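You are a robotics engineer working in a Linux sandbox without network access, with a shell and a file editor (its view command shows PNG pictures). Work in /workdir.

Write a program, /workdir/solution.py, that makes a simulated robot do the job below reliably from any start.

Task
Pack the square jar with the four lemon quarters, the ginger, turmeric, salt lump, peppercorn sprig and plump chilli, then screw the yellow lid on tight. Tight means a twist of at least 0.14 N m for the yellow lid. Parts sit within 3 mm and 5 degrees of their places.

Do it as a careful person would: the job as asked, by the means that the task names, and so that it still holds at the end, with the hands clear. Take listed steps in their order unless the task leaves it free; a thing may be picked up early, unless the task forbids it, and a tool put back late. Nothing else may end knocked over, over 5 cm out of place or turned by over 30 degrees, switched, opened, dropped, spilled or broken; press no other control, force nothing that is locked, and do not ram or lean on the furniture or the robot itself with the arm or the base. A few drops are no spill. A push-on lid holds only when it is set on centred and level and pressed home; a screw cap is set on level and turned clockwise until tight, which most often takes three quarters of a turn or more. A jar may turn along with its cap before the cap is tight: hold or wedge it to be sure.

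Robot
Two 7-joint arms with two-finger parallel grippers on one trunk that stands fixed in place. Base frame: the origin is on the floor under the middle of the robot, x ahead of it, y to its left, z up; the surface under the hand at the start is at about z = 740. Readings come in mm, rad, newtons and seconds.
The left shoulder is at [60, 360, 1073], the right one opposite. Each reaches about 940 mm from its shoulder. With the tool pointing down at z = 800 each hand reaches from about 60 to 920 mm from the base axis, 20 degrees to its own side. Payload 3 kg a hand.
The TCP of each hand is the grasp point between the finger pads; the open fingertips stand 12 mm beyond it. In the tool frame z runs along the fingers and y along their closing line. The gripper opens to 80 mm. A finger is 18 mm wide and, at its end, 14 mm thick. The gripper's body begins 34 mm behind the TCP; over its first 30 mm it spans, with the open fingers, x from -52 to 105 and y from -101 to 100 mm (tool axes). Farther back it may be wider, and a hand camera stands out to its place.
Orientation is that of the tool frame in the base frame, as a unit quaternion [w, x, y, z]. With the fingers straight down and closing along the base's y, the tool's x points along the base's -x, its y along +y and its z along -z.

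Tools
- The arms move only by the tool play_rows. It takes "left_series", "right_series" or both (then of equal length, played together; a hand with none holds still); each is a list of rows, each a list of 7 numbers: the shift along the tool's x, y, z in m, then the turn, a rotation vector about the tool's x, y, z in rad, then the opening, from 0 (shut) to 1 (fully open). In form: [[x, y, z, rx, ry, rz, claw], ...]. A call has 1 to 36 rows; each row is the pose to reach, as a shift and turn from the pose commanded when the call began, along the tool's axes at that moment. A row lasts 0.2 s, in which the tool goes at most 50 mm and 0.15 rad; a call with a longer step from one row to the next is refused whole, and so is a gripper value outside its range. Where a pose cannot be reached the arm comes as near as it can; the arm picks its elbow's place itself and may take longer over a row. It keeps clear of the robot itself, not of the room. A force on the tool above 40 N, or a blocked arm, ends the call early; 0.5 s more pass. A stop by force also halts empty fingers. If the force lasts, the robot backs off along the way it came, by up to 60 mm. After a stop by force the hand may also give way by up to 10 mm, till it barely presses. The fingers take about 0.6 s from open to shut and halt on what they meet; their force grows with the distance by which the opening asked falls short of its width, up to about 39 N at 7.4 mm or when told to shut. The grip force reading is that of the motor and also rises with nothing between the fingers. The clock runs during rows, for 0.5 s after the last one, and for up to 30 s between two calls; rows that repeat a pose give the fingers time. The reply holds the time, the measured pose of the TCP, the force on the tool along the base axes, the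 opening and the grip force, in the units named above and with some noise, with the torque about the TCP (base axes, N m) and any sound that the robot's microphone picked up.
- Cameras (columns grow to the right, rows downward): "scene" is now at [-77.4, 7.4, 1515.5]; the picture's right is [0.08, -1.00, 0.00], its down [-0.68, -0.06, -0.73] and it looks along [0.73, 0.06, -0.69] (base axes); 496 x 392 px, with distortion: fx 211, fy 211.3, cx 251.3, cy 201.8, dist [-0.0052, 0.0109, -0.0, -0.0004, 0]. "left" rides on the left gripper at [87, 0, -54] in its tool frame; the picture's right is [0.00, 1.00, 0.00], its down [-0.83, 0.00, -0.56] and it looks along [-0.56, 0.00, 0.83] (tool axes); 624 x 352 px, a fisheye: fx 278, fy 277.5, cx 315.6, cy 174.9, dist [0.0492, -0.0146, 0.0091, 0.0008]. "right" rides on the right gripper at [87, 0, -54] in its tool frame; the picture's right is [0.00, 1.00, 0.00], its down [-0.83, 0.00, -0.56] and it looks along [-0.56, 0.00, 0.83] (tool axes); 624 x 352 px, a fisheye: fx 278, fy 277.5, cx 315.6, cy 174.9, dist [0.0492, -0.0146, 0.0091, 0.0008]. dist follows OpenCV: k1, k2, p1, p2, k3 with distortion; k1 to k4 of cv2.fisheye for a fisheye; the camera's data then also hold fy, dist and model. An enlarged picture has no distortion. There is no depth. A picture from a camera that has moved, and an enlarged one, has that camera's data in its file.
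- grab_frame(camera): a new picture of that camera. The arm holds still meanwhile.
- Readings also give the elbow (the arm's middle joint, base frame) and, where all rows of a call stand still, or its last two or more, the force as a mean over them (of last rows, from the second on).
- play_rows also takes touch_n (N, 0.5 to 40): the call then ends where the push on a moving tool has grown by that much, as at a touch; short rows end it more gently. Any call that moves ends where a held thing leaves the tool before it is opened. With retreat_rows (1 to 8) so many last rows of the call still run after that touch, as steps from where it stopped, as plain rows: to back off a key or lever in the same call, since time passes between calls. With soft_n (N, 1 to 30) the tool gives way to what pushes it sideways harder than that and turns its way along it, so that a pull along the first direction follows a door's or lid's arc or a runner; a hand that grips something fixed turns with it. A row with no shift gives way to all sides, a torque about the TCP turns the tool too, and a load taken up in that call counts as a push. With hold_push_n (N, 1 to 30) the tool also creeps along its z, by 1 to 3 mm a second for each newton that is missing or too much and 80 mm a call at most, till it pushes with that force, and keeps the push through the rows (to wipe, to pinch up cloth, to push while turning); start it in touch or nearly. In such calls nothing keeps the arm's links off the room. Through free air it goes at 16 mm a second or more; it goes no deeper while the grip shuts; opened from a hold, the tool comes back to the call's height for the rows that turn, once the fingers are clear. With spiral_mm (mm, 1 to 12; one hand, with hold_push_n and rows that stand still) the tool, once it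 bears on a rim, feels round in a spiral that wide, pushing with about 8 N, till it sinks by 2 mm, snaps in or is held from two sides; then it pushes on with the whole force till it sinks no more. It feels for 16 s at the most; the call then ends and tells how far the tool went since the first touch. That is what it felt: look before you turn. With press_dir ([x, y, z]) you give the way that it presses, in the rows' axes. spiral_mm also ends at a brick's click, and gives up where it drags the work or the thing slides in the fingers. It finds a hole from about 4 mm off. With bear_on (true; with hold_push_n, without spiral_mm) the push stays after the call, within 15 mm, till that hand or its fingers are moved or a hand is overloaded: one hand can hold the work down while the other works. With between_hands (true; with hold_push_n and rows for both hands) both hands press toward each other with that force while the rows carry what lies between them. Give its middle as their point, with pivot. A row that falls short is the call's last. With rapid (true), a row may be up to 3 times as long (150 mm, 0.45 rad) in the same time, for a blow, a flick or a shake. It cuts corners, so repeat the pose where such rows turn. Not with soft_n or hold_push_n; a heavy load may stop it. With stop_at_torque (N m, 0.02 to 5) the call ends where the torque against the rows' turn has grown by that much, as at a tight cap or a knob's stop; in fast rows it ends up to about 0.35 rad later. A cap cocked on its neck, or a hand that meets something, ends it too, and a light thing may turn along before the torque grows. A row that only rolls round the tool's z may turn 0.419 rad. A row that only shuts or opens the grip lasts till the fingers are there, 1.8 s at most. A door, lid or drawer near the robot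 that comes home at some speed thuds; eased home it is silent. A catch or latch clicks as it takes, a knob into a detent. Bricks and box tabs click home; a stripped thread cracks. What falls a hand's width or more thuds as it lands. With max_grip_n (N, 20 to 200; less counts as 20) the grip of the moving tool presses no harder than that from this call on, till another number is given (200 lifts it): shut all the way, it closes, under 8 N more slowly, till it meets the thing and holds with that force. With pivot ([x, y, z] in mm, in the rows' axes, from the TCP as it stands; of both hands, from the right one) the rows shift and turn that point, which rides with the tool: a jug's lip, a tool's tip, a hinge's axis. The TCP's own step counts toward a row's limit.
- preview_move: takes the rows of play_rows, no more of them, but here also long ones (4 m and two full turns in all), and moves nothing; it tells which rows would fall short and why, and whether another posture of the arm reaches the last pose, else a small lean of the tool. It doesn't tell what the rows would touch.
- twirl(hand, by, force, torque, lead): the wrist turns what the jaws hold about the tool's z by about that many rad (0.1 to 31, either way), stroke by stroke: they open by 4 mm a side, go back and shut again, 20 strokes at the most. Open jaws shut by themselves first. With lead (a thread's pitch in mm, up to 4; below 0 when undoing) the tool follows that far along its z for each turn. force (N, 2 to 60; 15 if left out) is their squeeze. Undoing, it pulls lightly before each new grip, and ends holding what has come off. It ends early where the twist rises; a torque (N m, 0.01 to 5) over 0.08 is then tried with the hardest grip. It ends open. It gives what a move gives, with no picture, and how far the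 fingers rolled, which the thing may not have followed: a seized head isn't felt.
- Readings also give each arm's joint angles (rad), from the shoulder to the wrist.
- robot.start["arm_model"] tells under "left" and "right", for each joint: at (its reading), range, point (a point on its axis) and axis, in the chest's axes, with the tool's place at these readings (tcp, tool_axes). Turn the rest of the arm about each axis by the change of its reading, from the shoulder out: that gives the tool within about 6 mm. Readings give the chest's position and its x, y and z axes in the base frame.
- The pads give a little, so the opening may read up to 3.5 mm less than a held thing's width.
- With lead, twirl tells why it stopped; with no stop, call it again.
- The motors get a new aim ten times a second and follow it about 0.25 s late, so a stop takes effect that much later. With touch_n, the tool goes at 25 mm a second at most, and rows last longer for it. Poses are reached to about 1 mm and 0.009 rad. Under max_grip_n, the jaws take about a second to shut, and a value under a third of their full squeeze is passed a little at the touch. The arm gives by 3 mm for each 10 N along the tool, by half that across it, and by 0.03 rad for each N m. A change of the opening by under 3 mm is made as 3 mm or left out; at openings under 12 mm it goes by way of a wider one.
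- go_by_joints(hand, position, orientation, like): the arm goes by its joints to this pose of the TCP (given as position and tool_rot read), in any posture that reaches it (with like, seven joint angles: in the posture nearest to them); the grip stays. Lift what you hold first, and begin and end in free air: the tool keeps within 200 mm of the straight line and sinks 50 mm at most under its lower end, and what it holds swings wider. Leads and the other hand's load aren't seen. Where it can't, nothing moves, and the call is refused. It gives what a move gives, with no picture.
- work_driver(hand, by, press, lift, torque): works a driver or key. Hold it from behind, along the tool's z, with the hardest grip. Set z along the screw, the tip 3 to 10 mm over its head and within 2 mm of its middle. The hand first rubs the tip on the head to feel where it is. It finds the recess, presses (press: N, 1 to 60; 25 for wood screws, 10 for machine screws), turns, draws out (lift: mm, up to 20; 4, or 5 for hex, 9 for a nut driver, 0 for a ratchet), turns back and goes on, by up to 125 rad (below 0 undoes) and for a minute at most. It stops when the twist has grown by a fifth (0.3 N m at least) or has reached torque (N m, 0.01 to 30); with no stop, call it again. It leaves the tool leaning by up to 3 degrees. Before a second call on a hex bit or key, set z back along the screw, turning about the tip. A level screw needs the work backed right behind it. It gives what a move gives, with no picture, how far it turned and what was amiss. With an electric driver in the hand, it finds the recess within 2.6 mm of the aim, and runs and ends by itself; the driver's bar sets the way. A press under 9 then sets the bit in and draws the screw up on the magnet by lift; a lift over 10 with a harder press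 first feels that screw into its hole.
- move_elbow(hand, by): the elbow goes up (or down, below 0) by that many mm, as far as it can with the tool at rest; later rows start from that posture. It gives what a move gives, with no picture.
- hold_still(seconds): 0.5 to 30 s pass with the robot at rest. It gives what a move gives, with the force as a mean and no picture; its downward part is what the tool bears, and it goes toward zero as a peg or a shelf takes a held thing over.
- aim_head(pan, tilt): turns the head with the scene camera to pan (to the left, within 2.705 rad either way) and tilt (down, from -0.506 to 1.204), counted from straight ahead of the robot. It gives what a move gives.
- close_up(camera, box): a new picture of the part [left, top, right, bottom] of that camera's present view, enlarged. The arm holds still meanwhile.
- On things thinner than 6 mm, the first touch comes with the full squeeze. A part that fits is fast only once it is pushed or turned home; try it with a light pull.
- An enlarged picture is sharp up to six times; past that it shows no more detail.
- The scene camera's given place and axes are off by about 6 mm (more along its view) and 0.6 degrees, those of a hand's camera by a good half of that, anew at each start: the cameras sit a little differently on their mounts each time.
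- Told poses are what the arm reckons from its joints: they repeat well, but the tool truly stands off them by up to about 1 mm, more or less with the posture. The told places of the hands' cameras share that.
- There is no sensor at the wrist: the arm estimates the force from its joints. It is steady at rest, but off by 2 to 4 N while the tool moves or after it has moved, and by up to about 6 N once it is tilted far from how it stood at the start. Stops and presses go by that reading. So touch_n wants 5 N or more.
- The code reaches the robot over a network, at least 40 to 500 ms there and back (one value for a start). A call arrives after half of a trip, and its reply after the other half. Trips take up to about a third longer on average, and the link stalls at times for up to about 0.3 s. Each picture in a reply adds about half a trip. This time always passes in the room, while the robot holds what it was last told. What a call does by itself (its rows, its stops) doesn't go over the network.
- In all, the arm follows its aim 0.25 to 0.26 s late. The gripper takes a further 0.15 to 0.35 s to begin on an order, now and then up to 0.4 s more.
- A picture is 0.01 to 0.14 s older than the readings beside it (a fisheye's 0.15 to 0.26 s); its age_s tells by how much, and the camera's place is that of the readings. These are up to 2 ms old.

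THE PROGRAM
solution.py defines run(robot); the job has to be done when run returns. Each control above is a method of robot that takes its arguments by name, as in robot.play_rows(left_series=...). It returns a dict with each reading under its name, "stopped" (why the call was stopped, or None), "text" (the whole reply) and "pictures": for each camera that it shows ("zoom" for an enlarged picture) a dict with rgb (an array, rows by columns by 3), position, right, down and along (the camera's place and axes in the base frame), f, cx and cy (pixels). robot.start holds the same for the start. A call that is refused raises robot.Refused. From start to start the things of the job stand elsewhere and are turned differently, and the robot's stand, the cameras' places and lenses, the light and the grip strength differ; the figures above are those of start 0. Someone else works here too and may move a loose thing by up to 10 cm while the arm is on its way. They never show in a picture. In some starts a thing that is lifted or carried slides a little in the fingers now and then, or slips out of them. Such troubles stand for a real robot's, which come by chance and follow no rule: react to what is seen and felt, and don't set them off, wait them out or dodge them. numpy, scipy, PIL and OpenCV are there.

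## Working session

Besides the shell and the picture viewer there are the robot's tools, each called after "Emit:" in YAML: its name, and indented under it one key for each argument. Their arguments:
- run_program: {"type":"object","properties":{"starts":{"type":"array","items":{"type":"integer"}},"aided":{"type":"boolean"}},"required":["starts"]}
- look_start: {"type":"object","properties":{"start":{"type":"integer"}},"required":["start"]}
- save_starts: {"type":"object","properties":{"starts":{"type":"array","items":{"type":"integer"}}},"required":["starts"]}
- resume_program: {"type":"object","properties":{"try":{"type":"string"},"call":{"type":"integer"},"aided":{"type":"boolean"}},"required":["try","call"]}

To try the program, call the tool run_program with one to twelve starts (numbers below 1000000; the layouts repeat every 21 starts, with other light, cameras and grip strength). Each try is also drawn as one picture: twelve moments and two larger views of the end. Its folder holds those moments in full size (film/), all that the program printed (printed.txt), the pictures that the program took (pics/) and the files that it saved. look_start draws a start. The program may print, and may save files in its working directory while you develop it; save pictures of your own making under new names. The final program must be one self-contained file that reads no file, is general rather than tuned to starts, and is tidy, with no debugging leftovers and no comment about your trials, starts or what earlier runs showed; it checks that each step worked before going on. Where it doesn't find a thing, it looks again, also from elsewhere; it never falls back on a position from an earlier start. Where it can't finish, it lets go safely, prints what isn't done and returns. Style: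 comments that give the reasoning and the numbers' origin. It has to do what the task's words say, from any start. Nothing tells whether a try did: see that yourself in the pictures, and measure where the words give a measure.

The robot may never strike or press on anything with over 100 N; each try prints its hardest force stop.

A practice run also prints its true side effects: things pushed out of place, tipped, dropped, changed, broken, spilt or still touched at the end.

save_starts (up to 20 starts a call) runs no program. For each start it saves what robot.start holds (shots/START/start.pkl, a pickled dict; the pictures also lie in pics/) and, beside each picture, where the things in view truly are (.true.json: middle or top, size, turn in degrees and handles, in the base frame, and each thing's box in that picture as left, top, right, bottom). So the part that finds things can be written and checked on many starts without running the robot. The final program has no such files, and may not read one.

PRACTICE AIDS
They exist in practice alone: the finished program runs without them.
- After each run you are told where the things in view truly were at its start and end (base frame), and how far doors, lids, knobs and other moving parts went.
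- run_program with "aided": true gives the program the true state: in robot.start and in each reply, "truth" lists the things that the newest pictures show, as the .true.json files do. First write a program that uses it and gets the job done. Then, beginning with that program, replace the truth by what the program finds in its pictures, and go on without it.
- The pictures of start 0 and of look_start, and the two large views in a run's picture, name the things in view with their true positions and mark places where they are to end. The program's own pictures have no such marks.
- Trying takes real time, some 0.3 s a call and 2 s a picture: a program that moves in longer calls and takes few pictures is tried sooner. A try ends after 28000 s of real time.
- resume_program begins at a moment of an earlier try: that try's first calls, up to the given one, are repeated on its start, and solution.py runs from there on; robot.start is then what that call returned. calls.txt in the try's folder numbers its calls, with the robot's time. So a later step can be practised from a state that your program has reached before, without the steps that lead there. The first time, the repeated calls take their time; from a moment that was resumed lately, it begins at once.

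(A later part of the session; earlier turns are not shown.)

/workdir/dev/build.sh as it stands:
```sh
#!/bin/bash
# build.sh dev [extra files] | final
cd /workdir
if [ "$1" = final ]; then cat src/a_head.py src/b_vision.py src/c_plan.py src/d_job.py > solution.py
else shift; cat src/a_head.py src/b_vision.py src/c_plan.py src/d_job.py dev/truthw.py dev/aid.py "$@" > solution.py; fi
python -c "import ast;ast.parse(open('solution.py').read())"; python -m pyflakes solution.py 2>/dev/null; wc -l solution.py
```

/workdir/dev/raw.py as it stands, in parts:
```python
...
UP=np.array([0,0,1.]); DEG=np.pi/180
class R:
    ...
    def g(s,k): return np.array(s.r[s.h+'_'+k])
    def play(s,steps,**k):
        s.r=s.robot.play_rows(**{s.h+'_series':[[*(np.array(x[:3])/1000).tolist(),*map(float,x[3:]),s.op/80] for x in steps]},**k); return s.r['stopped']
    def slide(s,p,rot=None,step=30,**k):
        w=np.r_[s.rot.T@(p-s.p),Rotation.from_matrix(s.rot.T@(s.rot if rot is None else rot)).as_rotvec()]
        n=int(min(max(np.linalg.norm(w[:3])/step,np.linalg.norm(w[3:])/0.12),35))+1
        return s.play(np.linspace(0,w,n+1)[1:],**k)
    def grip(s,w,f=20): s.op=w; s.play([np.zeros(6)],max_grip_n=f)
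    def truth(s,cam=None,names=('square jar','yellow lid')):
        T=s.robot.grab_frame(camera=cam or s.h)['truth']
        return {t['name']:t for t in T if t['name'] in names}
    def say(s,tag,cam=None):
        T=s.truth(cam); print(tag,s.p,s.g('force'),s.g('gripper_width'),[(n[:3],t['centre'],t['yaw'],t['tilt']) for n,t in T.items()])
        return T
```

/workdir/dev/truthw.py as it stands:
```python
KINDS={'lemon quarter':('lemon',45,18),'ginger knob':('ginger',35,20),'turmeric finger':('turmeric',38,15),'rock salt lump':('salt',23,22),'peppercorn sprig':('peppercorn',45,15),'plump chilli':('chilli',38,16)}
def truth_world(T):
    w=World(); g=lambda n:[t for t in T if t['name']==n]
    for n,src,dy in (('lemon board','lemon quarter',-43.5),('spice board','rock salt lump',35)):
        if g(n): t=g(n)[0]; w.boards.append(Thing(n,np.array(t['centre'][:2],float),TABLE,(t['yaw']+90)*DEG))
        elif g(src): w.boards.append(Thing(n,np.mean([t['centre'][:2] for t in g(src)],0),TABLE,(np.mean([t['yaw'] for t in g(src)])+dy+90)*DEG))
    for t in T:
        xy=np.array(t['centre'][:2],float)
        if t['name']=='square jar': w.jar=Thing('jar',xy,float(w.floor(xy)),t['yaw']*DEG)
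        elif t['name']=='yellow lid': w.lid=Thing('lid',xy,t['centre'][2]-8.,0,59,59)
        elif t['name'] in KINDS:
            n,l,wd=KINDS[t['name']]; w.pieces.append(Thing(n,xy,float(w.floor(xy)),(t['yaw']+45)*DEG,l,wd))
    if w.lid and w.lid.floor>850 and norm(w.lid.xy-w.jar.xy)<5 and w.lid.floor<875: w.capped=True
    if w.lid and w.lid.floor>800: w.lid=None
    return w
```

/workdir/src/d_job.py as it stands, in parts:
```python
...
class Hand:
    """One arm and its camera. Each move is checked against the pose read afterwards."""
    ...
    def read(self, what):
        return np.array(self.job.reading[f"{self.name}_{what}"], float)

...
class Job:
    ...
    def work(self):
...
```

Emit:
resume_program:
  try: "017_start6"
  call: 243
  aided: true

```text
start 6: the program ran to its end; ended at 547 s after 12 calls; force stops 0; side effects: none; picture: runs/023_start6/film.png
truly, at the start (base frame, mm): square jar middle [795.0, 125.0, 804.0], turned -102.0 degrees; lemon quarter middle [679.0, 351.0, 759.0], turned -42.0 degrees; lemon quarter middle [689.0, 271.0, 759.0], turned -17.0 degrees; lemon quarter middle [774.0, 368.0, 759.0], turned -25.0 degrees; lemon quarter middle [784.0, 293.0, 759.0], turned -50.0 degrees; ginger knob middle [688.0, -28.0, 759.0], turned -55.0 degrees; turmeric finger middle [686.0, -112.0, 758.0], turned -40.0 degrees; rock salt lump middle [749.0, -75.0, 759.0], turned -130.0 degrees; peppercorn sprig middle [811.0, -34.0, 757.0], turned -45.0 degrees; plump chilli middle [805.0, -131.0, 757.0], turned -47.0 degrees; yellow lid middle [663.0, 93.0, 748.0], turned -96.0 degrees; lemon board middle [732.0, 327.0, 745.0], turned -77.0 degrees; spice board middle [750.0, -74.0, 745.0], turned -95.0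 degrees
truly, at the end (base frame, mm): square jar middle [777.0, 121.0, 804.0], turned -103.0 degrees; yellow lid middle [777.0, 121.0, 867.0], turned -81.0 degrees; lemon board middle [732.0, 327.0, 745.0], turned -77.0 degrees
start [780.2 119.7 962.6] [ 1.4 -0.3 -0.1] 58.0 [('squ', [780.0, 120.0, 804.0], -103.0, 0), ('yel', [779.0, 118.0, 957.0], -81.0, 0)]
+16 [779.9 120.2 889.6] [ 0.8 -1.6  0.1] 58.0 [('squ', [780.0, 120.0, 804.0], -103.0, 0), ('yel', [779.0, 119.0, 884.0], -81.0, 0)]
stopped in row 19 (left hand): the force on the tool changed by as much as was asked; the commanded pose now lies on the row's line, as far along as the tool got
touch [780.  120.9 872.8] [ 1.4 -1.4  0.6] 58.0 [('squ', [779.0, 120.0, 804.0], -103.0, 0), ('yel', [779.0, 120.0, 867.0], -81.0, 0)]
open [780.  120.9 872.7] [ 1.3 -1.4  0.7] 70.0 [('squ', [777.0, 121.0, 804.0], -103.0, 0), ('yel', [777.0, 121.0, 867.0], -81.0, 0)]
risen [779.4 121.1 963. ] [0.1 0.  0.1] 70.0 [('squ', [777.0, 121.0, 804.0], -103.0, 0), ('yel', [777.0, 121.0, 867.0], -81.0, 0)]
front [ 604.5  270.  1100. ] [ 2.4 -0.2  0.6] 70.0 [('squ', [777.0, 121.0, 804.0], -103.0, 0), ('yel', [777.0, 121.0, 867.0], -81.0, 0)]
```

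```bash
cd /workdir && cat > /tmp/e1.py <<'E'
def run(robot):
    a=R(robot); rot=a.rot; T=a.say('start')
    rel=np.array([0.7,1.0])
    for d in (1.5,2.2,3,4,6):
      for ang in (0,90,180,270):
        jar=np.mean([a.truth()['square jar']['centre'] for _ in range(2)],0)
        p=np.r_[jar[:2]+rel+d*np.array([np.cos(ang*DEG),np.sin(ang*DEG)]),872.4]
        a.slide(p+14*UP,rot)
        st=a.slide(p-4*UP,rot,step=1,touch_n=6); T=a.truth()
        print(d,ang,bool(st),a.p-p,a.g('force'),'jar moved',np.array(T['square jar']['centre'])-jar,T['square jar']['tilt'],'lid',np.array(T['yellow lid']['centre'])-a.p,T['yellow lid']['tilt'])
        a.slide(np.r_[a.p[:2],889],rot,step=8)
E
cat dev/raw.py /tmp/e1.py > solution.py
```

```text
(no output)
```

Emit:
resume_program:
  try: "017_start6"
  call: 243
  aided: true

```text
start 6: the program ran to its end; ended at 653 s after 121 calls; force stops 0; side effects: pj lid is still touched; picture: runs/024_start6/film.png
truly, at the start (base frame, mm): square jar middle [795.0, 125.0, 804.0], turned -102.0 degrees; lemon quarter middle [679.0, 351.0, 759.0], turned -42.0 degrees; lemon quarter middle [689.0, 271.0, 759.0], turned -17.0 degrees; lemon quarter middle [774.0, 368.0, 759.0], turned -25.0 degrees; lemon quarter middle [784.0, 293.0, 759.0], turned -50.0 degrees; ginger knob middle [688.0, -28.0, 759.0], turned -55.0 degrees; turmeric finger middle [686.0, -112.0, 758.0], turned -40.0 degrees; rock salt lump middle [749.0, -75.0, 759.0], turned -130.0 degrees; peppercorn sprig middle [811.0, -34.0, 757.0], turned -45.0 degrees; plump chilli middle [805.0, -131.0, 757.0], turned -47.0 degrees; yellow lid middle [663.0, 93.0, 748.0], turned -96.0 degrees; lemon board middle [732.0, 327.0, 745.0], turned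 -77.0 degrees; spice board middle [750.0, -74.0, 745.0], turned -95.0 degrees
truly, at the end (base frame, mm): square jar middle [777.0, 122.0, 804.0], turned -102.0 degrees; yellow lid middle [777.0, 116.0, 883.0], turned -80.0 degrees; spice board middle [750.0, -74.0, 745.0], turned -95.0 degrees; lemon board middle [732.0, 327.0, 745.0], turned -77.0 degrees
start [780.2 119.7 962.6] [ 1.4 -0.3 -0.1] 58.0 [('squ', [780.0, 120.0, 804.0], -103.0, 0), ('yel', [779.0, 118.0, 957.0], -81.0, 0)]
1.5 0 True [0.  0.1 0.3] [0.7 0.4 0.5] jar moved [1. 0. 0.] 0 lid [-1.2 -1.1 -5.7] 0
1.5 90 True [-0.2 -0.2  0.4] [ 0.8 -1.3  0.3] jar moved [0. 1. 0.] 0 lid [-0.5 -1.3 -5.8] 0
1.5 180 True [0.2 0.1 0.4] [ 2.5 -1.4 -0.8] jar moved [-1.  0.  0.] 0 lid [-0.4 -1.1 -5.8] 0
1.5 270 True [-0.2  0.2  0.6] [ 2.3 -1.4  0.8] jar moved [ 0. -1.  0.] 0 lid [-0.5 -0.7 -6. ] 0
2.2 0 True [ 0.7 -0.2  9.3] [ 2.6 -1.1  0.7] jar moved [0. 0. 0.] 0 lid [-0.6 -0.8 -5.7] 0
2.2 90 True [-0.7 -0.2  0.7] [ 1.5 -0.3  0.1] jar moved [-1.  2.  0.] 0 lid [-1.  -1.  -6.1] 0
2.2 180 True [-0.3  0.2  0.6] [ 1.8 -0.1  1.7] jar moved [-2.  0.  0.] 0 lid [-1.2 -1.2 -6. ] 0
2.2 270 True [ 0.1 -0.2  9.3] [1.3 0.1 0.8] jar moved [0. 0. 0.] 0 lid [-0.8 -0.6 -5.7] 0
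3 0 True [-0.3  0.5  9.1] [1.6 0.8 1.2] jar moved [0. 0. 0.] 0 lid [-0.4 -1.5 -5.5] 0
3 90 True [0.8 0.1 6.1] [ 1.8 -0.3 -1.3] jar moved [0. 0. 0.] 0 lid [-0.5 -1.1 -5.5] 8
3 180 True [ 0.3 -0.5  8.8] [ 1.5 -0.4 -0.6] jar moved [0. 0. 0.] 0 lid [-1.  -0.5 -5.2] 1
3 270 True [-0.2 -0.3  8.9] [2.2 1.4 0. ] jar moved [0. 0. 0.] 0 lid [-0.5 -0.7 -5.3] 1
4 0 True [0.3 0.  9.2] [1.1 0.3 0. ] jar moved [0. 0. 0.] 0 lid [-1.  -1.  -5.6] 0
4 90 True [ 0.  -0.6  8.6] [0.5 1.  0.1] jar moved [0. 0. 0.] 0 lid [-0.7 -1.4 -5. ] 1
4 180 True [0.2 0.1 9.2] [1.9 0.3 0.5] jar moved [0. 0. 0.] 0 lid [-0.9 -1.1 -5.6] 0
4 270 True [ 0.1 -0.3  9.1] [0.9 0.  0.9] jar moved [0. 0. 0.] 0 lid [-0.8 -0.7 -5.5] 0
6 0 True [ 0.3 -0.1  9.2] [0.5 0.4 1.2] jar moved [0. 0. 0.] 0 lid [-1.  -0.9 -5.6] 0
6 90 True [-0.1 -0.1  9.1] [ 0.4 -0.2  1. ] jar moved [0. 0. 0.] 0 lid [-0.6 -0.9 -5.5] 0
6 180 True [0.8 0.1 8.9] [ 0.9 -0.3  1.2] jar moved [0. 0. 0.] 0 lid [-0.5 -1.1 -5.3] 0
6 270 True [-0.6 -0.2  9.3] [ 2.9 -1.8  1.4] jar moved [0. 0. 0.] 0 lid [-1.1 -0.8 -5.7] 1
```

```bash
cd /workdir && cat > /tmp/e1.py <<'E'
def run(robot):
    a=R(robot); rot=a.rot; T=a.say('start')
    a.grip(0,200)
    for d in (3,4.5,6):
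      for ang in (0,60,150,240):
        T=a.truth(); jar=np.array(T['square jar']['centre']); rel=(a.p-T['yellow lid']['centre'])
        p=np.r_[jar[:2]+rel[:2]+d*np.array([np.cos(ang*DEG),np.sin(ang*DEG)]),867+rel[2]]
        a.slide(p+14*UP,rot)
        st=a.slide(p-4*UP,rot,step=1,touch_n=6); T=a.truth(); t0=a.r['time_s']
        print(d,ang,bool(st),a.p-p,a.g('force'),'jar moved',np.array(T['square jar']['centre'])-jar,T['square jar']['tilt'],'lid',np.array(T['yellow lid']['centre'])-a.p,T['yellow lid']['tilt'])
        st=a.play([np.zeros(6)]*5,hold_push_n=8,spiral_mm=7); T=a.truth()
        print('   spiral %.1fs'%(a.r['time_s']-t0),st,a.p-p,a.g('force'),'jar moved',np.array(T['square jar']['centre'])-jar,T['square jar']['tilt'],'lid',np.array(T['yellow lid']['centre'])-a.p,T['yellow lid']['tilt'],[l for l in a.r['text'].split('\n') if not l.startswith(('left_','right_','chest','head','time'))])
        a.slide(np.r_[a.p[:2],889],rot,step=8)
E
cat dev/raw.py /tmp/e1.py > solution.py
```

```text
(no output)
```

Emit:
resume_program:
  try: "017_start6"
  call: 243
  aided: true

```text
start 6: the program ran to its end; ended at 799 s after 86 calls; force stops 0; side effects: pj lid is still touched; picture: runs/025_start6/film.png
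truly, at the start (base frame, mm): square jar middle [795.0, 125.0, 804.0], turned -102.0 degrees; lemon quarter middle [679.0, 351.0, 759.0], turned -42.0 degrees; lemon quarter middle [689.0, 271.0, 759.0], turned -17.0 degrees; lemon quarter middle [774.0, 368.0, 759.0], turned -25.0 degrees; lemon quarter middle [784.0, 293.0, 759.0], turned -50.0 degrees; ginger knob middle [688.0, -28.0, 759.0], turned -55.0 degrees; turmeric finger middle [686.0, -112.0, 758.0], turned -40.0 degrees; rock salt lump middle [749.0, -75.0, 759.0], turned -130.0 degrees; peppercorn sprig middle [811.0, -34.0, 757.0], turned -45.0 degrees; plump chilli middle [805.0, -131.0, 757.0], turned -47.0 degrees; yellow lid middle [663.0, 93.0, 748.0], turned -96.0 degrees; lemon board middle [732.0, 327.0, 745.0], turned -77.0 degrees; spice board middle [750.0, -74.0, 745.0], turned -95.0 degrees
truly, at the end (base frame, mm): square jar middle [775.0, 162.0, 817.0], turned -43.0 degrees; yellow lid middle [775.0, 162.0, 880.0], turned -80.0 degrees; lemon board middle [732.0, 327.0, 745.0], turned -77.0 degrees; spice board middle [750.0, -74.0, 745.0], turned -95.0 degrees
5. -11.] 0 lid [-0.5 -1.2 -5.8] 0 ["left joints allow a turn about the tool's z of: [2.094, -4.189]", 'the left tool went since the first touch: [-1.7, 6.1, -0.4]']
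4.5 60 True [ 0.  -0.1  0.7] [ 0.7  0.2 -2. ] jar moved [  2.   4. -12.] 0 lid [-0.8 -1.2 -6.1] 0
   spiral 17.5s None [-0.9  5.3  0. ] [ 0.1 -1.9  3.6] jar moved [  1.  10. -12.] 0 lid [-0.9 -0.6 -5.4] 0 ["left joints allow a turn about the tool's z of: [2.094, -4.189]", 'the left tool went since the first touch: [-1.6, 5.8, -0.1]']
4.5 150 True [ 0.2 -0.1 -0.2] [ 1.8 -0.6 -1.5] jar moved [ -3.   3. -13.] 0 lid [-0.7 -1.2 -5.6] 0
   spiral 17.6s None [-5.6  0.8  0. ] [ 1.  -4.4  6.6] jar moved [ -9.   3. -13.] 0 lid [-0.9 -1.  -5.8] 0 ["left joints allow a turn about the tool's z of: [2.094, -4.189]", 'the left tool went since the first touch: [-6.1, 1.2, 0.2]']
4.5 240 True [0.3 0.3 0.3] [ 1.  -1.1 -1.7] jar moved [ -2.  -4. -12.] 0 lid [-0.8 -1.1 -5.8] 0
   spiral 17.6s None [2.4 6.1 0.1] [-2.3 -0.3  7.7] jar moved [  0.   2. -12.] 0 lid [-0.9 -0.9 -5.6] 0 ["left joints allow a turn about the tool's z of: [2.094, -4.189]", 'the left tool went since the first touch: [1.1, 6.1, -0.1]']
6 0 True [ 0.3 -0.6 -0.6] [ 1.7 -0.5 -1.9] jar moved [  7.   0. -12.] 0 lid [-0.7 -0.9 -5.2] 0
   spiral 17.5s None [ 2.   5.  -0.5] [-0.1 -1.   5.6] jar moved [  9.   5. -12.] 0 lid [-0.4 -1.5 -5.3] 0 ["left joints allow a turn about the tool's z of: [2.094, -4.189]", 'the left tool went since the first touch: [1.4, 6.0, -0.1]']
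6 60 True [ 0.5 -0.3 -0.6] [ 1.  -0.5 -2.2] jar moved [  4.   4. -13.] 1 lid [-0.2 -0.9 -5.6] 1
   spiral 17.5s None [-3.1  3.7 -0.2] [-0.4 -3.3  6.4] jar moved [  0.   8. -13.] 1 lid [-0.6 -0.9 -6. ] 1 ["left joints allow a turn about the tool's z of: [2.094, -4.189]", 'the left tool went since the first touch: [-4.2, 4.2, 0.1]']
6 150 True [ 0.4 -0.4  0.1] [ 1.8 -0.1 -2.5] jar moved [ -5.   3. -11.] 0 lid [-0.9 -0.8 -5.6] 0
   spiral 17.6s None [ 2.   5.3 -0.3] [-0.8 -2.2  6.4] jar moved [ -3.   8. -11.] 0 lid [-0.5 -1.5 -5.2] 0 ["left joints allow a turn about the tool's z of: [2.094, -4.189]", 'the left tool went since the first touch: [1.1, 6.0, -0.1]']
6 240 True [ 0.2 -0.2  0.2] [ 1.3 -0.6 -1.9] jar moved [ -3.  -5. -12.] 0 lid [-0.4 -1.5 -5.4] 0
   spiral 17.5s None [ 2.   6.  -0.2] [-1.  -0.7  4.2] jar moved [ -2.   1. -12.] 0 lid [-1.2 -0.7 -5. ] 0 ["left joints allow a turn about the tool's z of: [2.094, -4.189]", 'the left tool went since the first touch: [1.2, 6.0, -0.1]']
```

```bash
cd /workdir && head -12 runs/025_start6/printed.txt | sed 's/"left joints allow[^"]*",//' | cut -c1-260
```

```text
start [780.2 119.7 962.6] [ 1.4 -0.3 -0.1] 58.0 [('squ', [780.0, 120.0, 804.0], -103.0, 0), ('yel', [779.0, 118.0, 957.0], -81.0, 0)]
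3 0 True [-0.2 -0.4  8.8] [ 1.1 -0.6  0.8] jar moved [0. 0. 0.] 0 lid [-0.9 -1.1 -5.5] 0
   spiral 18.7s stopped in row 5 (left hand): it sank and bears again, or is held from two sides; the commanded pose is now the measured one [-3.8 -7.1  0.3] [0.9 0.3 0.4] jar moved [-1. -7.  0.] 0 lid [-0.3 -1.4 -6. ] 0 [ 'the left tool went since the first t
3 60 True [-0.1 -0.6  8.4] [0.7 0.2 0.7] jar moved [0. 0. 0.] 0 lid [-0.6 -0.7 -5.4] 1
   spiral 3.3s stopped in row 5 (left hand): it sank and bears again, or is held from two sides; the commanded pose is now the measured one [-0.2 -2.4  0. ] [ 2.2 -1.8  2.1] jar moved [2. 0. 0.] 0 lid [-0.5 -0.9 -6. ] 0 [ 'the left tool went since the first to
3 150 True [ 0.3  0.  10.5] [ 1.  -2.1  0.5] jar moved [0. 0. 0.] 0 lid [-0.6 -1.4 -5.3] 1
   spiral 3.0s stopped in row 5 (left hand): it sank and bears again, or is held from two sides; the commanded pose is now the measured one [ 0.2 -1.2  2.2] [ 0.9 -0.8  0.1] jar moved [-3.  0.  0.] 0 lid [-0.5 -1.2 -6. ] 0 [ 'the left tool went since the first
3 240 True [ 0.3 -0.   0.3] [1.3 0.7 0. ] jar moved [-1. -2.  0.] 1 lid [-0.5 -1.5 -5.2] 1
   spiral 17.6s None [0.6 6.1 0.3] [-2.2 -1.6  7.4] jar moved [-1.  3.  0.] 1 lid [-0.8 -1.6 -5.2] 1 [ 'the left tool went since the first touch: [0.9, 5.9, 0.0]']
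4.5 0 True [ 0.1 -0.8  1. ] [ 1.6 -0.2 -3.9] jar moved [  4.  -2. -10.] 1 lid [-0.9 -1.6 -5.4] 1
   spiral 17.5s None [-1.3  4.8  0.4] [-0.5 -1.6  4.7] jar moved [  3.   5. -11.] 0 lid [-0.5 -1.2 -5.8] 0 [ 'the left tool went since the first touch: [-1.7, 6.1, -0.4]']
4.5 60 True [ 0.  -0.1  0.7] [ 0.7  0.2 -2. ] jar moved [  2.   4. -12.] 0 lid [-0.8 -1.2 -6.1] 0
```

```bash
cd /workdir && cat > /tmp/x1.py <<'E'

_grip=Hand.grip
def grip(self,opening,force=20):
    if opening==0 and force==20:
        _grip(self,11,20); a=(self.width,float(self.read('gripper_force')))
        _grip(self,0,self.job.F); print('      GRIP ask11',a,'then',self.width,self.read('gripper_force'))
    else: _grip(self,opening,force)
Hand.grip=grip
class Done(Exception): pass
_fetch=Job.fetch
def fetch(self,t,p):
    if t.name=='lid': raise Done
    return _fetch(self,t,p)
Job.fetch=fetch
def main(job):
    job.F=[23,25,27,30,34,39][int(abs(job.reading['left_position'][0]*10+job.reading['right_position'][1]*10))%6]
    sys.__stdout__.write('F %d\n'%job.F); print('F',job.F)
    try: job.work()
    except Done: pass
E
dev/build.sh dev /tmp/x1.py
```

```text
1267 solution.py
```

Emit:
run_program:
  starts: [30,31,32,33,34,35,36,37,38,39,40,41]
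  aided: true

```text
start 30: the program ran to its end; ended at 561 s after 243 calls; force stops 0; side effects: pj turmeric broken; pj pepper broken; pj chilli broken; picture: runs/026_start30/film.png
truly, at the start (base frame, mm): square jar middle [776.0, 99.0, 804.0], turned -121.0 degrees; lemon quarter middle [678.0, 374.0, 759.0], turned -66.0 degrees; lemon quarter middle [655.0, 297.0, 759.0], turned -41.0 degrees; lemon quarter middle [772.0, 351.0, 759.0], turned -49.0 degrees; lemon quarter middle [751.0, 279.0, 759.0], turned -74.0 degrees; ginger knob middle [739.0, -36.0, 759.0], turned -50.0 degrees; turmeric finger middle [744.0, -119.0, 758.0], turned -35.0 degrees; rock salt lump middle [804.0, -77.0, 759.0], turned -125.0 degrees; peppercorn sprig middle [862.0, -31.0, 757.0], turned -40.0 degrees; plump chilli middle [864.0, -127.0, 757.0], turned -42.0 degrees; yellow lid middle [652.0, 173.0, 748.0], turned -93.0 degrees; spice board middle [804.0, -76.0, 745.0], turned -90.0 degrees; lemon board middle [716.0, 331.0, 745.0], turned -101.0 degrees
truly, at the end (base frame, mm): square jar middle [776.0, 99.0, 804.0], turned -121.0 degrees; lemon quarter middle [770.0, 116.0, 759.0], turned 154.0 degrees; yellow lid middle [652.0, 173.0, 748.0], turned -93.0 degrees; spice board middle [804.0, -76.0, 745.0], turned -90.0 degrees
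F 30

start 31: the program ran to its end; ended at 589 s after 252 calls; force stops 0; side effects: none; picture: runs/026_start31/film.png
truly, at the start (base frame, mm): square jar middle [769.0, 114.0, 804.0], turned -79.0 degrees; lemon quarter middle [768.0, 328.0, 759.0], turned -62.0 degrees; lemon quarter middle [750.0, 250.0, 759.0], turned -37.0 degrees; lemon quarter middle [863.0, 312.0, 759.0], turned -45.0 degrees; lemon quarter middle [847.0, 238.0, 759.0], turned -70.0 degrees; ginger knob middle [654.0, 1.0, 759.0], turned -47.0 degrees; turmeric finger middle [664.0, -83.0, 758.0], turned -32.0 degrees; rock salt lump middle [721.0, -38.0, 759.0], turned -122.0 degrees; peppercorn sprig middle [778.0, 11.0, 757.0], turned -37.0 degrees; plump chilli middle [784.0, -86.0, 757.0], turned -40.0 degrees; yellow lid middle [646.0, 114.0, 748.0], turned -84.0 degrees; spice board middle [722.0, -37.0, 745.0], turned -87.0 degrees
truly, at the end (base frame, mm): square jar middle [769.0, 114.0, 804.0], turned -79.0 degrees; peppercorn sprig middle [775.0, 121.0, 793.0], turned -80.0 degrees; yellow lid middle [646.0, 114.0, 748.0], turned -84.0 degrees; spice board middle [722.0, -37.0, 745.0], turned -87.0 degrees
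F 23

start 32: the program ran to its end; ended at 515 s after 246 calls; force stops 0; side effects: pj turmeric broken; pj pepper broken; pj chilli broken; picture: runs/026_start32/film.png
truly, at the start (base frame, mm): square jar middle [830.0, 101.0, 804.0], turned -112.0 degrees; lemon quarter middle [755.0, 361.0, 759.0], turned -69.0 degrees; lemon quarter middle [729.0, 285.0, 759.0], turned -44.0 degrees; lemon quarter middle [848.0, 332.0, 759.0], turned -52.0 degrees; lemon quarter middle [823.0, 262.0, 759.0], turned -77.0 degrees; ginger knob middle [673.0, -52.0, 759.0], turned -50.0 degrees; turmeric finger middle [678.0, -136.0, 758.0], turned -35.0 degrees; rock salt lump middle [738.0, -94.0, 759.0], turned -125.0 degrees; peppercorn sprig middle [796.0, -48.0, 757.0], turned -40.0 degrees; plump chilli middle [798.0, -145.0, 757.0], turned -42.0 degrees; yellow lid middle [719.0, 47.0, 748.0], turned -95.0 degrees; spice board middle [738.0, -93.0, 745.0], turned -90.0 degrees; lemon board middle [791.0, 315.0, 745.0], turned -104.0 degrees
truly, at the end (base frame, mm): square jar middle [803.0, 96.0, 804.0], turned -112.0 degrees; ginger knob middle [791.0, 109.0, 773.0], turned 164.0 degrees; turmeric finger middle [807.0, 100.0, 778.0], turned 128.0 degrees; peppercorn sprig middle [812.0, 77.0, 793.0], turned 84.0 degrees; yellow lid middle [719.0, 47.0, 748.0], turned -95.0 degrees; spice board middle [738.0, -93.0, 745.0], turned -90.0 degrees
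F 39

start 33: the program ran to its end; ended at 568 s after 240 calls; force stops 0; side effects: pj lemon broken; pj lemon broken; pj turmeric broken; pj pepper broken; pj chilli broken; picture: runs/026_start33/film.png
truly, at the start (base frame, mm): square jar middle [804.0, 135.0, 804.0], turned -115.0 degrees; lemon quarter middle [696.0, 382.0, 759.0], turned -77.0 degrees; lemon quarter middle [659.0, 311.0, 759.0], turned -52.0 degrees; lemon quarter middle [784.0, 340.0, 759.0], turned -60.0 degrees; lemon quarter middle [749.0, 274.0, 759.0], turned -85.0 degrees; ginger knob middle [634.0, -8.0, 759.0], turned -63.0 degrees; turmeric finger middle [620.0, -91.0, 758.0], turned -48.0 degrees; rock salt lump middle [687.0, -64.0, 759.0], turned -138.0 degrees; peppercorn sprig middle [755.0, -32.0, 757.0], turned -53.0 degrees; plump chilli middle [734.0, -127.0, 757.0], turned -56.0 degrees; yellow lid middle [699.0, 154.0, 748.0], turned -84.0 degrees; spice board middle [688.0, -63.0, 745.0], turned -103.0 degrees; lemon board middle [725.0, 332.0, 745.0], turned -112.0 degrees
truly, at the end (base frame, mm): square jar middle [805.0, 131.0, 804.0], turned -115.0 degrees; lemon quarter middle [802.0, 116.0, 775.0], turned -69.0 degrees; plump chilli middle [793.0, 118.0, 790.0], turned 133.0 degrees; yellow lid middle [699.0, 154.0, 748.0], turned -84.0 degrees; spice board middle [688.0, -63.0, 745.0], turned -103.0 degrees
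F 39

start 34: the program ran to its end; ended at 501 s after 230 calls; force stops 0; side effects: pj lemon broken; pj lemon broken; pj turmeric broken; pj pepper broken; pj chilli broken; picture: runs/026_start34/film.png
truly, at the start (base frame, mm): square jar middle [743.0, 92.0, 804.0], turned -86.0 degrees; lemon quarter middle [755.0, 367.0, 759.0], turned -93.0 degrees; lemon quarter middle [700.0, 309.0, 759.0], turned -68.0 degrees; lemon quarter middle [828.0, 304.0, 759.0], turned -76.0 degrees; lemon quarter middle [777.0, 249.0, 759.0], turned -101.0 degrees; ginger knob middle [655.0, -20.0, 759.0], turned -58.0 degrees; turmeric finger middle [649.0, -103.0, 758.0], turned -43.0 degrees; rock salt lump middle [714.0, -70.0, 759.0], turned -133.0 degrees; peppercorn sprig middle [778.0, -32.0, 757.0], turned -48.0 degrees; plump chilli middle [767.0, -128.0, 757.0], turned -50.0 degrees; yellow lid middle [618.0, 94.0, 748.0], turned -67.0 degrees; lemon board middle [770.0, 311.0, 745.0], turned -128.0 degrees; spice board middle [715.0, -69.0, 745.0], turned -98.0 degrees
truly, at the end (base frame, mm): square jar middle [744.0, 108.0, 804.0], turned -86.0 degrees; peppercorn sprig middle [735.0, 114.0, 801.0], turned 3.0 degrees; plump chilli middle [745.0, 110.0, 809.0], turned 28.0 degrees; yellow lid middle [618.0, 94.0, 748.0], turned -67.0 degrees; spice board middle [715.0, -69.0, 745.0], turned -98.0 degrees
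F 39

start 35: the program ran to its end; ended at 517 s after 236 calls; force stops 0; side effects: none; picture: runs/026_start35/film.png
truly, at the start (base frame, mm): square jar middle [798.0, 123.0, 804.0], turned -94.0 degrees; lemon quarter middle [653.0, 343.0, 759.0], turned -32.0 degrees; lemon quarter middle [677.0, 266.0, 759.0], turned -7.0 degrees; lemon quarter middle [744.0, 376.0, 759.0], turned -15.0 degrees; lemon quarter middle [766.0, 304.0, 759.0], turned -40.0 degrees; ginger knob middle [637.0, -19.0, 759.0], turned -38.0 degrees; turmeric finger middle [659.0, -100.0, 758.0], turned -23.0 degrees; rock salt lump middle [709.0, -46.0, 759.0], turned -113.0 degrees; peppercorn sprig middle [757.0, 11.0, 757.0], turned -28.0 degrees; plump chilli middle [778.0, -83.0, 757.0], turned -31.0 degrees; yellow lid middle [636.0, 156.0, 748.0], turned -93.0 degrees; spice board middle [709.0, -45.0, 745.0], turned -78.0 degrees; lemon board middle [709.0, 328.0, 745.0], turned -67.0 degrees
truly, at the end (base frame, mm): square jar middle [793.0, 119.0, 804.0], turned -94.0 degrees; peppercorn sprig middle [786.0, 130.0, 805.0], turned 36.0 degrees; yellow lid middle [636.0, 156.0, 748.0], turned -93.0 degrees; spice board middle [709.0, -45.0, 745.0], turned -78.0 degrees; lemon board middle [709.0, 328.0, 745.0], turned -67.0 degrees
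F 27

start 36: the program ran to its end; ended at 819 s after 353 calls; force stops 0; side effects: pj turmeric broken; pj pepper broken; picture: runs/026_start36/film.png
truly, at the start (base frame, mm): square jar middle [807.0, 104.0, 804.0], turned -102.0 degrees; lemon quarter middle [739.0, 350.0, 759.0], turned -42.0 degrees; lemon quarter middle [749.0, 271.0, 759.0], turned -17.0 degrees; lemon quarter middle [834.0, 366.0, 759.0], turned -25.0 degrees; lemon quarter middle [844.0, 292.0, 759.0], turned -50.0 degrees; ginger knob middle [719.0, 0.0, 759.0], turned -63.0 degrees; turmeric finger middle [706.0, -83.0, 758.0], turned -48.0 degrees; rock salt lump middle [773.0, -55.0, 759.0], turned -138.0 degrees; peppercorn sprig middle [840.0, -22.0, 757.0], turned -53.0 degrees; plump chilli middle [821.0, -117.0, 757.0], turned -55.0 degrees; yellow lid middle [706.0, 123.0, 748.0], turned -129.0 degrees; spice board middle [774.0, -54.0, 745.0], turned -103.0 degrees
truly, at the end (base frame, mm): square jar middle [780.0, 121.0, 804.0], turned -100.0 degrees; lemon quarter middle [773.0, 132.0, 788.0], turned 75.0 degrees; plump chilli middle [784.0, 113.0, 788.0], turned 94.0 degrees; yellow lid middle [706.0, 123.0, 748.0], turned -129.0 degrees; spice board middle [774.0, -54.0, 745.0], turned -103.0 degrees
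F 30

start 37: the program ran to its end; ended at 523 s after 219 calls; force stops 0; side effects: pj lemon broken; pj turmeric broken; pj pepper broken; pj chilli broken; picture: runs/026_start37/film.png
truly, at the start (base frame, mm): square jar middle [773.0, 101.0, 804.0], turned -100.0 degrees; lemon quarter middle [715.0, 288.0, 759.0], turned -47.0 degrees; lemon quarter middle [719.0, 208.0, 759.0], turned -22.0 degrees; lemon quarter middle [811.0, 297.0, 759.0], turned -30.0 degrees; lemon quarter middle [815.0, 222.0, 759.0], turned -55.0 degrees; ginger knob middle [740.0, -5.0, 759.0], turned -62.0 degrees; turmeric finger middle [728.0, -88.0, 758.0], turned -47.0 degrees; rock salt lump middle [795.0, -60.0, 759.0], turned -137.0 degrees; peppercorn sprig middle [862.0, -26.0, 757.0], turned -52.0 degrees; plump chilli middle [844.0, -121.0, 757.0], turned -54.0 degrees; yellow lid middle [693.0, 108.0, 748.0], turned -86.0 degrees; spice board middle [796.0, -59.0, 745.0], turned -102.0 degrees; lemon board middle [765.0, 260.0, 745.0], turned -82.0 degrees
truly, at the end (base frame, mm): square jar middle [773.0, 101.0, 804.0], turned -100.0 degrees; plump chilli middle [778.0, 109.0, 801.0], turned 24.0 degrees; yellow lid middle [693.0, 108.0, 748.0], turned -86.0 degrees; spice board middle [796.0, -59.0, 745.0], turned -102.0 degrees; lemon board middle [766.0, 260.0, 745.0], turned -82.0 degrees
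F 27

start 38: the program ran to its end; ended at 502 s after 241 calls; force stops 0; side effects: pj turmeric broken; pj chilli broken; picture: runs/026_start38/film.png
truly, at the start (base frame, mm): square jar middle [777.0, 89.0, 804.0], turned -80.0 degrees; lemon quarter middle [734.0, 295.0, 759.0], turned -18.0 degrees; lemon quarter middle [776.0, 227.0, 759.0], turned 7.0 degrees; lemon quarter middle [814.0, 349.0, 759.0], turned -1.0 degrees; lemon quarter middle [854.0, 285.0, 759.0], turned -26.0 degrees; ginger knob middle [731.0, -25.0, 759.0], turned -48.0 degrees; turmeric finger middle [740.0, -108.0, 758.0], turned -33.0 degrees; rock salt lump middle [798.0, -64.0, 759.0], turned -123.0 degrees; peppercorn sprig middle [855.0, -16.0, 757.0], turned -38.0 degrees; plump chilli middle [860.0, -112.0, 757.0], turned -40.0 degrees; yellow lid middle [644.0, 94.0, 748.0], turned -78.0 degrees; spice board middle [798.0, -63.0, 745.0], turned -88.0 degrees
truly, at the end (base frame, mm): square jar middle [769.0, 106.0, 804.0], turned -80.0 degrees; peppercorn sprig middle [780.0, 95.0, 794.0], turned 110.0 degrees; yellow lid middle [644.0, 94.0, 748.0], turned -78.0 degrees; spice board middle [798.0, -63.0, 745.0], turned -88.0 degrees
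F 25

start 39: the program ran to its end; ended at 480 s after 221 calls; force stops 0; side effects: pj turmeric broken; pj chilli broken; picture: runs/026_start39/film.png
truly, at the start (base frame, mm): square jar middle [794.0, 133.0, 804.0], turned -79.0 degrees; lemon quarter middle [649.0, 337.0, 759.0], turned -26.0 degrees; lemon quarter middle [681.0, 263.0, 759.0], turned -1.0 degrees; lemon quarter middle [735.0, 380.0, 759.0], turned -9.0 degrees; lemon quarter middle [766.0, 311.0, 759.0], turned -34.0 degrees; ginger knob middle [726.0, 0.0, 759.0], turned -68.0 degrees; turmeric finger middle [706.0, -81.0, 758.0], turned -53.0 degrees; rock salt lump middle [775.0, -60.0, 759.0], turned -143.0 degrees; peppercorn sprig middle [845.0, -33.0, 757.0], turned -58.0 degrees; plump chilli middle [818.0, -126.0, 757.0], turned -60.0 degrees; yellow lid middle [679.0, 147.0, 748.0], turned -82.0 degrees; spice board middle [776.0, -59.0, 745.0], turned -108.0 degrees; lemon board middle [706.0, 329.0, 745.0], turned -61.0 degrees
truly, at the end (base frame, mm): square jar middle [794.0, 133.0, 804.0], turned -79.0 degrees; peppercorn sprig middle [807.0, 125.0, 788.0], turned 140.0 degrees; yellow lid middle [679.0, 147.0, 748.0], turned -82.0 degrees; spice board middle [776.0, -59.0, 745.0], turned -108.0 degrees; lemon board middle [706.0, 329.0, 745.0], turned -61.0 degrees
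F 27

start 40: the program ran to its end; ended at 544 s after 264 calls; force stops 0; side effects: pj lemon broken; pj lemon broken; pj lemon broken; pj turmeric broken; pj pepper broken; pj chilli broken; picture: runs/026_start40/film.png
truly, at the start (base frame, mm): square jar middle [801.0, 111.0, 804.0], turned -90.0 degrees; lemon quarter middle [717.0, 290.0, 759.0], turned -55.0 degrees; lemon quarter middle [709.0, 210.0, 759.0], turned -30.0 degrees; lemon quarter middle [813.0, 286.0, 759.0], turned -38.0 degrees; lemon quarter middle [806.0, 211.0, 759.0], turned -63.0 degrees; ginger knob middle [715.0, 1.0, 759.0], turned -56.0 degrees; turmeric finger middle [712.0, -83.0, 758.0], turned -41.0 degrees; rock salt lump middle [775.0, -47.0, 759.0], turned -131.0 degrees; peppercorn sprig middle [838.0, -7.0, 757.0], turned -46.0 degrees; plump chilli middle [830.0, -103.0, 757.0], turned -48.0 degrees; yellow lid middle [696.0, 117.0, 748.0], turned -82.0 degrees; spice board middle [776.0, -46.0, 745.0], turned -96.0 degrees; lemon board middle [763.0, 255.0, 745.0], turned -90.0 degrees
truly, at the end (base frame, mm): square jar middle [804.0, 120.0, 804.0], turned -89.0 degrees; yellow lid middle [696.0, 117.0, 748.0], turned -82.0 degrees; spice board middle [776.0, -46.0, 745.0], turned -96.0 degrees; lemon board middle [763.0, 255.0, 745.0], turned -90.0 degrees
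F 30

start 41: the program ran to its end; ended at 459 s after 226 calls; force stops 0; side effects: pj pepper broken; picture: runs/026_start41/film.png
truly, at the start (base frame, mm): square jar middle [745.0, 89.0, 804.0], turned -86.0 degrees; lemon quarter middle [746.0, 382.0, 759.0], turned -80.0 degrees; lemon quarter middle [705.0, 313.0, 759.0], turned -55.0 degrees; lemon quarter middle [831.0, 337.0, 759.0], turned -63.0 degrees; lemon quarter middle [793.0, 272.0, 759.0], turned -88.0 degrees; ginger knob middle [639.0, -48.0, 759.0], turned -45.0 degrees; turmeric finger middle [652.0, -131.0, 758.0], turned -30.0 degrees; rock salt lump middle [707.0, -84.0, 759.0], turned -120.0 degrees; peppercorn sprig middle [761.0, -32.0, 757.0], turned -35.0 degrees; plump chilli middle [772.0, -128.0, 757.0], turned -37.0 degrees; yellow lid middle [632.0, 129.0, 748.0], turned -110.0 degrees; lemon board middle [773.0, 331.0, 745.0], turned -115.0 degrees; spice board middle [708.0, -83.0, 745.0], turned -85.0 degrees
truly, at the end (base frame, mm): square jar middle [745.0, 89.0, 804.0], turned -86.0 degrees; yellow lid middle [632.0, 129.0, 748.0], turned -110.0 degrees; spice board middle [708.0, -82.0, 745.0], turned -85.0 degrees
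F 25
```

```bash
cd /workdir; for d in runs/026_start*; do echo "== $d $(grep '^F' $d/out.txt)"; grep -E "GRIP|\] #[0-9]+ fetch" $d/out.txt | awk '/fetch/{printf "%s ", substr($4,1,3)} /GRIP/{gsub(/[(),]/,""); printf "%s/%.0f>%s/%.0f | ",$3,$4,$6,$7} END{print ""}'; done
```

```text
== runs/026_start30 F 30
lem 15.6/17>14.4/33 | lem 15.4/20>14.4/33 | lem 15.1/16>14.2/33 | lem 15.1/19>14.4/33 | gin 20.6/19>20.2/32 | tur 14.4/16>12.0/33 | sal 24.7/19>24.2/32 | pep 13.4/12>11.5/33 | chi 13.9/13>12.0/33 | sal 
== runs/026_start31 F 23
lem lem 14.1/17>13.7/18 | lem 14.8/20>14.7/20 | lem lem 14.2/17>14.2/16 | lem lem 14.7/18>14.5/18 | gin 21.3/18>21.3/18 | tur 13.9/15>13.9/18 | sal 19.6/18>19.6/18 | pep 13.3/14>13.0/18 | chi 13.7/16>13.7/18 | 
== runs/026_start32 F 39
lem 15.4/13>14.5/27 | lem 15.0/12>14.3/27 | lem 15.4/13>14.5/27 | lem 15.4/13>14.5/27 | gin 21.3/17>21.1/26 | tur 14.5/9>12.3/27 | sal 18.7/17>18.3/27 | pep 13.9/8>12.3/26 | chi 14.3/9>12.3/27 | 
== runs/026_start33 F 39
lem 14.9/19>12.7/38 | lem 15.4/17>13.2/38 | lem 14.6/17>13.5/38 | lem 15.4/18>14.0/38 | gin 20.8/19>20.2/36 | tur 14.3/14>10.5/38 | sal 20.8/18>19.7/34 | pep 13.5/14>10.8/37 | chi 14.0/13>10.8/38 | 
== runs/026_start34 F 39
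lem 15.1/15>13.7/32 | lem 15.1/16>14.2/32 | lem 14.9/13>13.2/32 | lem 15.1/18>14.6/32 | gin 20.6/18>20.4/31 | tur 14.2/12>11.8/32 | sal 23.0/19>22.8/31 | pep 13.9/10>12.0/28 | chi 14.2/12>10.8/32 | 
== runs/026_start35 F 27
lem 14.8/18>14.5/24 | lem 15.1/19>14.8/25 | lem 15.0/18>14.8/24 | lem 14.8/18>14.5/24 | gin 21.0/21>20.9/25 | tur 13.8/20>13.2/23 | sal 19.5/21>19.4/26 | pep 13.2/19>12.8/24 | chi 13.5/19>12.9/24 | 
== runs/026_start36 F 30
lem lem lem 15.4/18>15.4/18 | lem lem 15.7/16>14.5/28 | lem lem 15.6/17>15.6/17 | gin 21.4/17>21.1/28 | tur 14.5/13>12.4/28 | sal 24.2/18>24.0/27 | pep 13.8/10>11.8/28 | chi 14.2/10>12.6/28 | lem lem lem 15.5/16>15.1/28 | 
== runs/026_start37 F 27
lem 14.7/19>13.3/34 | lem 15.4/20>14.0/33 | lem 15.4/19>14.3/35 | lem 15.0/19>13.6/33 | gin 22.4/20>22.4/20 | tur 14.3/17>11.9/33 | sal 22.8/20>22.8/20 | pep 13.3/14>11.2/35 | chi 13.6/18>10.5/32 | 
== runs/026_start38 F 25
lem 15.4/15>14.0/28 | lem 15.7/16>15.0/30 | lem 15.4/15>14.7/30 | lem 15.0/14>14.3/30 | gin 20.6/17>20.3/24 | tur 14.3/12>12.9/30 | sal 22.0/18>22.0/24 | pep 14.0/9>12.9/21 | chi 14.0/11>11.9/28 | 
== runs/026_start39 F 27
lem 15.2/14>14.4/24 | lem 15.5/13>15.2/23 | lem 15.5/14>15.2/23 | lem 14.8/16>14.8/15 | gin 20.7/18>20.4/23 | tur 14.4/13>12.9/23 | sal 22.6/19>22.2/23 | pep 14.1/10>12.9/23 | chi 14.1/10>12.6/23 | 
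== runs/026_start40 F 30
lem 15.4/18>13.2/34 | lem 15.4/18>14.2/37 | lem 15.4/17>13.3/33 | lem 15.1/18>13.0/35 | gin 21.1/19>20.8/30 | tur 14.2/16>11.5/36 | sal 18.7/18>18.2/30 | pep 13.4/12>9.8/40 | chi 13.7/16>10.6/35 | 
== runs/026_start41 F 25
lem 14.6/15>14.3/25 | lem 15.1/16>15.1/16 | lem 15.1/16>15.1/17 | lem 15.1/16>15.1/16 | gin 21.1/19>20.8/24 | tur 14.3/13>13.2/24 | sal 18.4/20>18.4/20 | sal pep 13.8/12>12.4/25 | chi 14.0/14>13.2/25 | 
```

```bash
cd /workdir && for d in runs/026_start*; do echo "== $d"; grep -E "Trying|BELIEVED|moved|lemon at|put_back|\] (play_rows|go_by|grab)" $d/out.txt | cut -c1-170 | sed 's/the force on the tool changed by as much as was asked.*/touch/; s/the torque grew by.*/torque/'; grep -o "[a-z]* [0-9.]* !!![^]]*\]" $d/out.txt | awk '!/-2[01][0-9]/' | tr '\n' ' '; done
```

```text
== runs/026_start30
Trying again: the salt is no longer there
sal 393.9 !!![758.6 314.3] sal 455.2 !!![795.3 378.1] sal 518.6 !!![759.4 439.6] sal 655.7 !!![548.7 526.9] sal 459.0 !!![782.6 381.5] sal 435.8 !!![797.5 525.3] == runs/026_start31
Trying again: the lemon is no longer there
Trying again: the lemon is no longer there
       confirm lem 5.6 doubt 1.00 BELIEVED
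Trying again: the lemon is no longer there
       confirm lem 6.6 doubt 0.95 BELIEVED
== runs/026_start32
   [496] moved rock salt lump [812.0, 94.0, 780.0] -> [786.0, 89.0, 780.0] yaw 48.0 48.0 tilt 102
   [496] moved square jar [830.0, 101.0, 804.0] -> [803.0, 96.0, 804.0] yaw -112.0 -112.0 tilt 0
== runs/026_start33
   [547] moved square jar [804.0, 135.0, 804.0] -> [805.0, 131.0, 804.0] yaw -115.0 -115.0 tilt 0
== runs/026_start34
   [385] moved square jar [743.0, 92.0, 804.0] -> [744.0, 108.0, 804.0] yaw -86.0 -86.0 tilt 0
== runs/026_start35
   [497] moved square jar [798.0, 123.0, 804.0] -> [793.0, 119.0, 804.0] yaw -94.0 -94.0 tilt 0
== runs/026_start36
Trying again: no grip reaches the lemon
   [110] play_rows ['slide', 'lower', 'fetch'] stopped in row 1 (left hand): touch
Trying again: the left hand touched something
   [150] play_rows ['slide', 'lower', 'fetch'] stopped in row 2 (left hand): touch
Trying again: the left hand touched something
Trying again: no grip reaches the lemon
       confirm lem 7.5 doubt 0.90 BELIEVED
   [241] play_rows ['slide', 'lower', 'fetch'] stopped in row 1 (left hand): touch
Trying again: the left hand touched something
Trying again: the lemon is no longer there
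Trying again: no grip reaches the lemon
   [563] play_rows ['slide', 'move_jar', 'g'] stopped in row 1 (left hand): touch
   [571] moved square jar [807.0, 104.0, 804.0] -> [780.0, 121.0, 804.0] yaw -102.0 -100.0 tilt 0
   [699] play_rows ['slide', 'lower', 'fetch'] stopped in row 2 (left hand): touch
Trying again: the left hand touched something
   [737] play_rows ['slide', 'lower', 'fetch'] stopped in row 2 (left hand): touch
Trying again: the left hand touched something
== runs/026_start37
== runs/026_start38
   [379] moved square jar [777.0, 89.0, 804.0] -> [769.0, 106.0, 804.0] yaw -80.0 -80.0 tilt 0
lem 8.1 !!![846.7 288.4] == runs/026_start39
== runs/026_start40
   [372] moved square jar [801.0, 111.0, 804.0] -> [816.0, 120.0, 804.0] yaw -90.0 -89.0 tilt 0
   [525] moved square jar [816.0, 120.0, 804.0] -> [804.0, 120.0, 804.0] yaw -89.0 -89.0 tilt 0
== runs/026_start41
Trying again: the salt is no longer there
```

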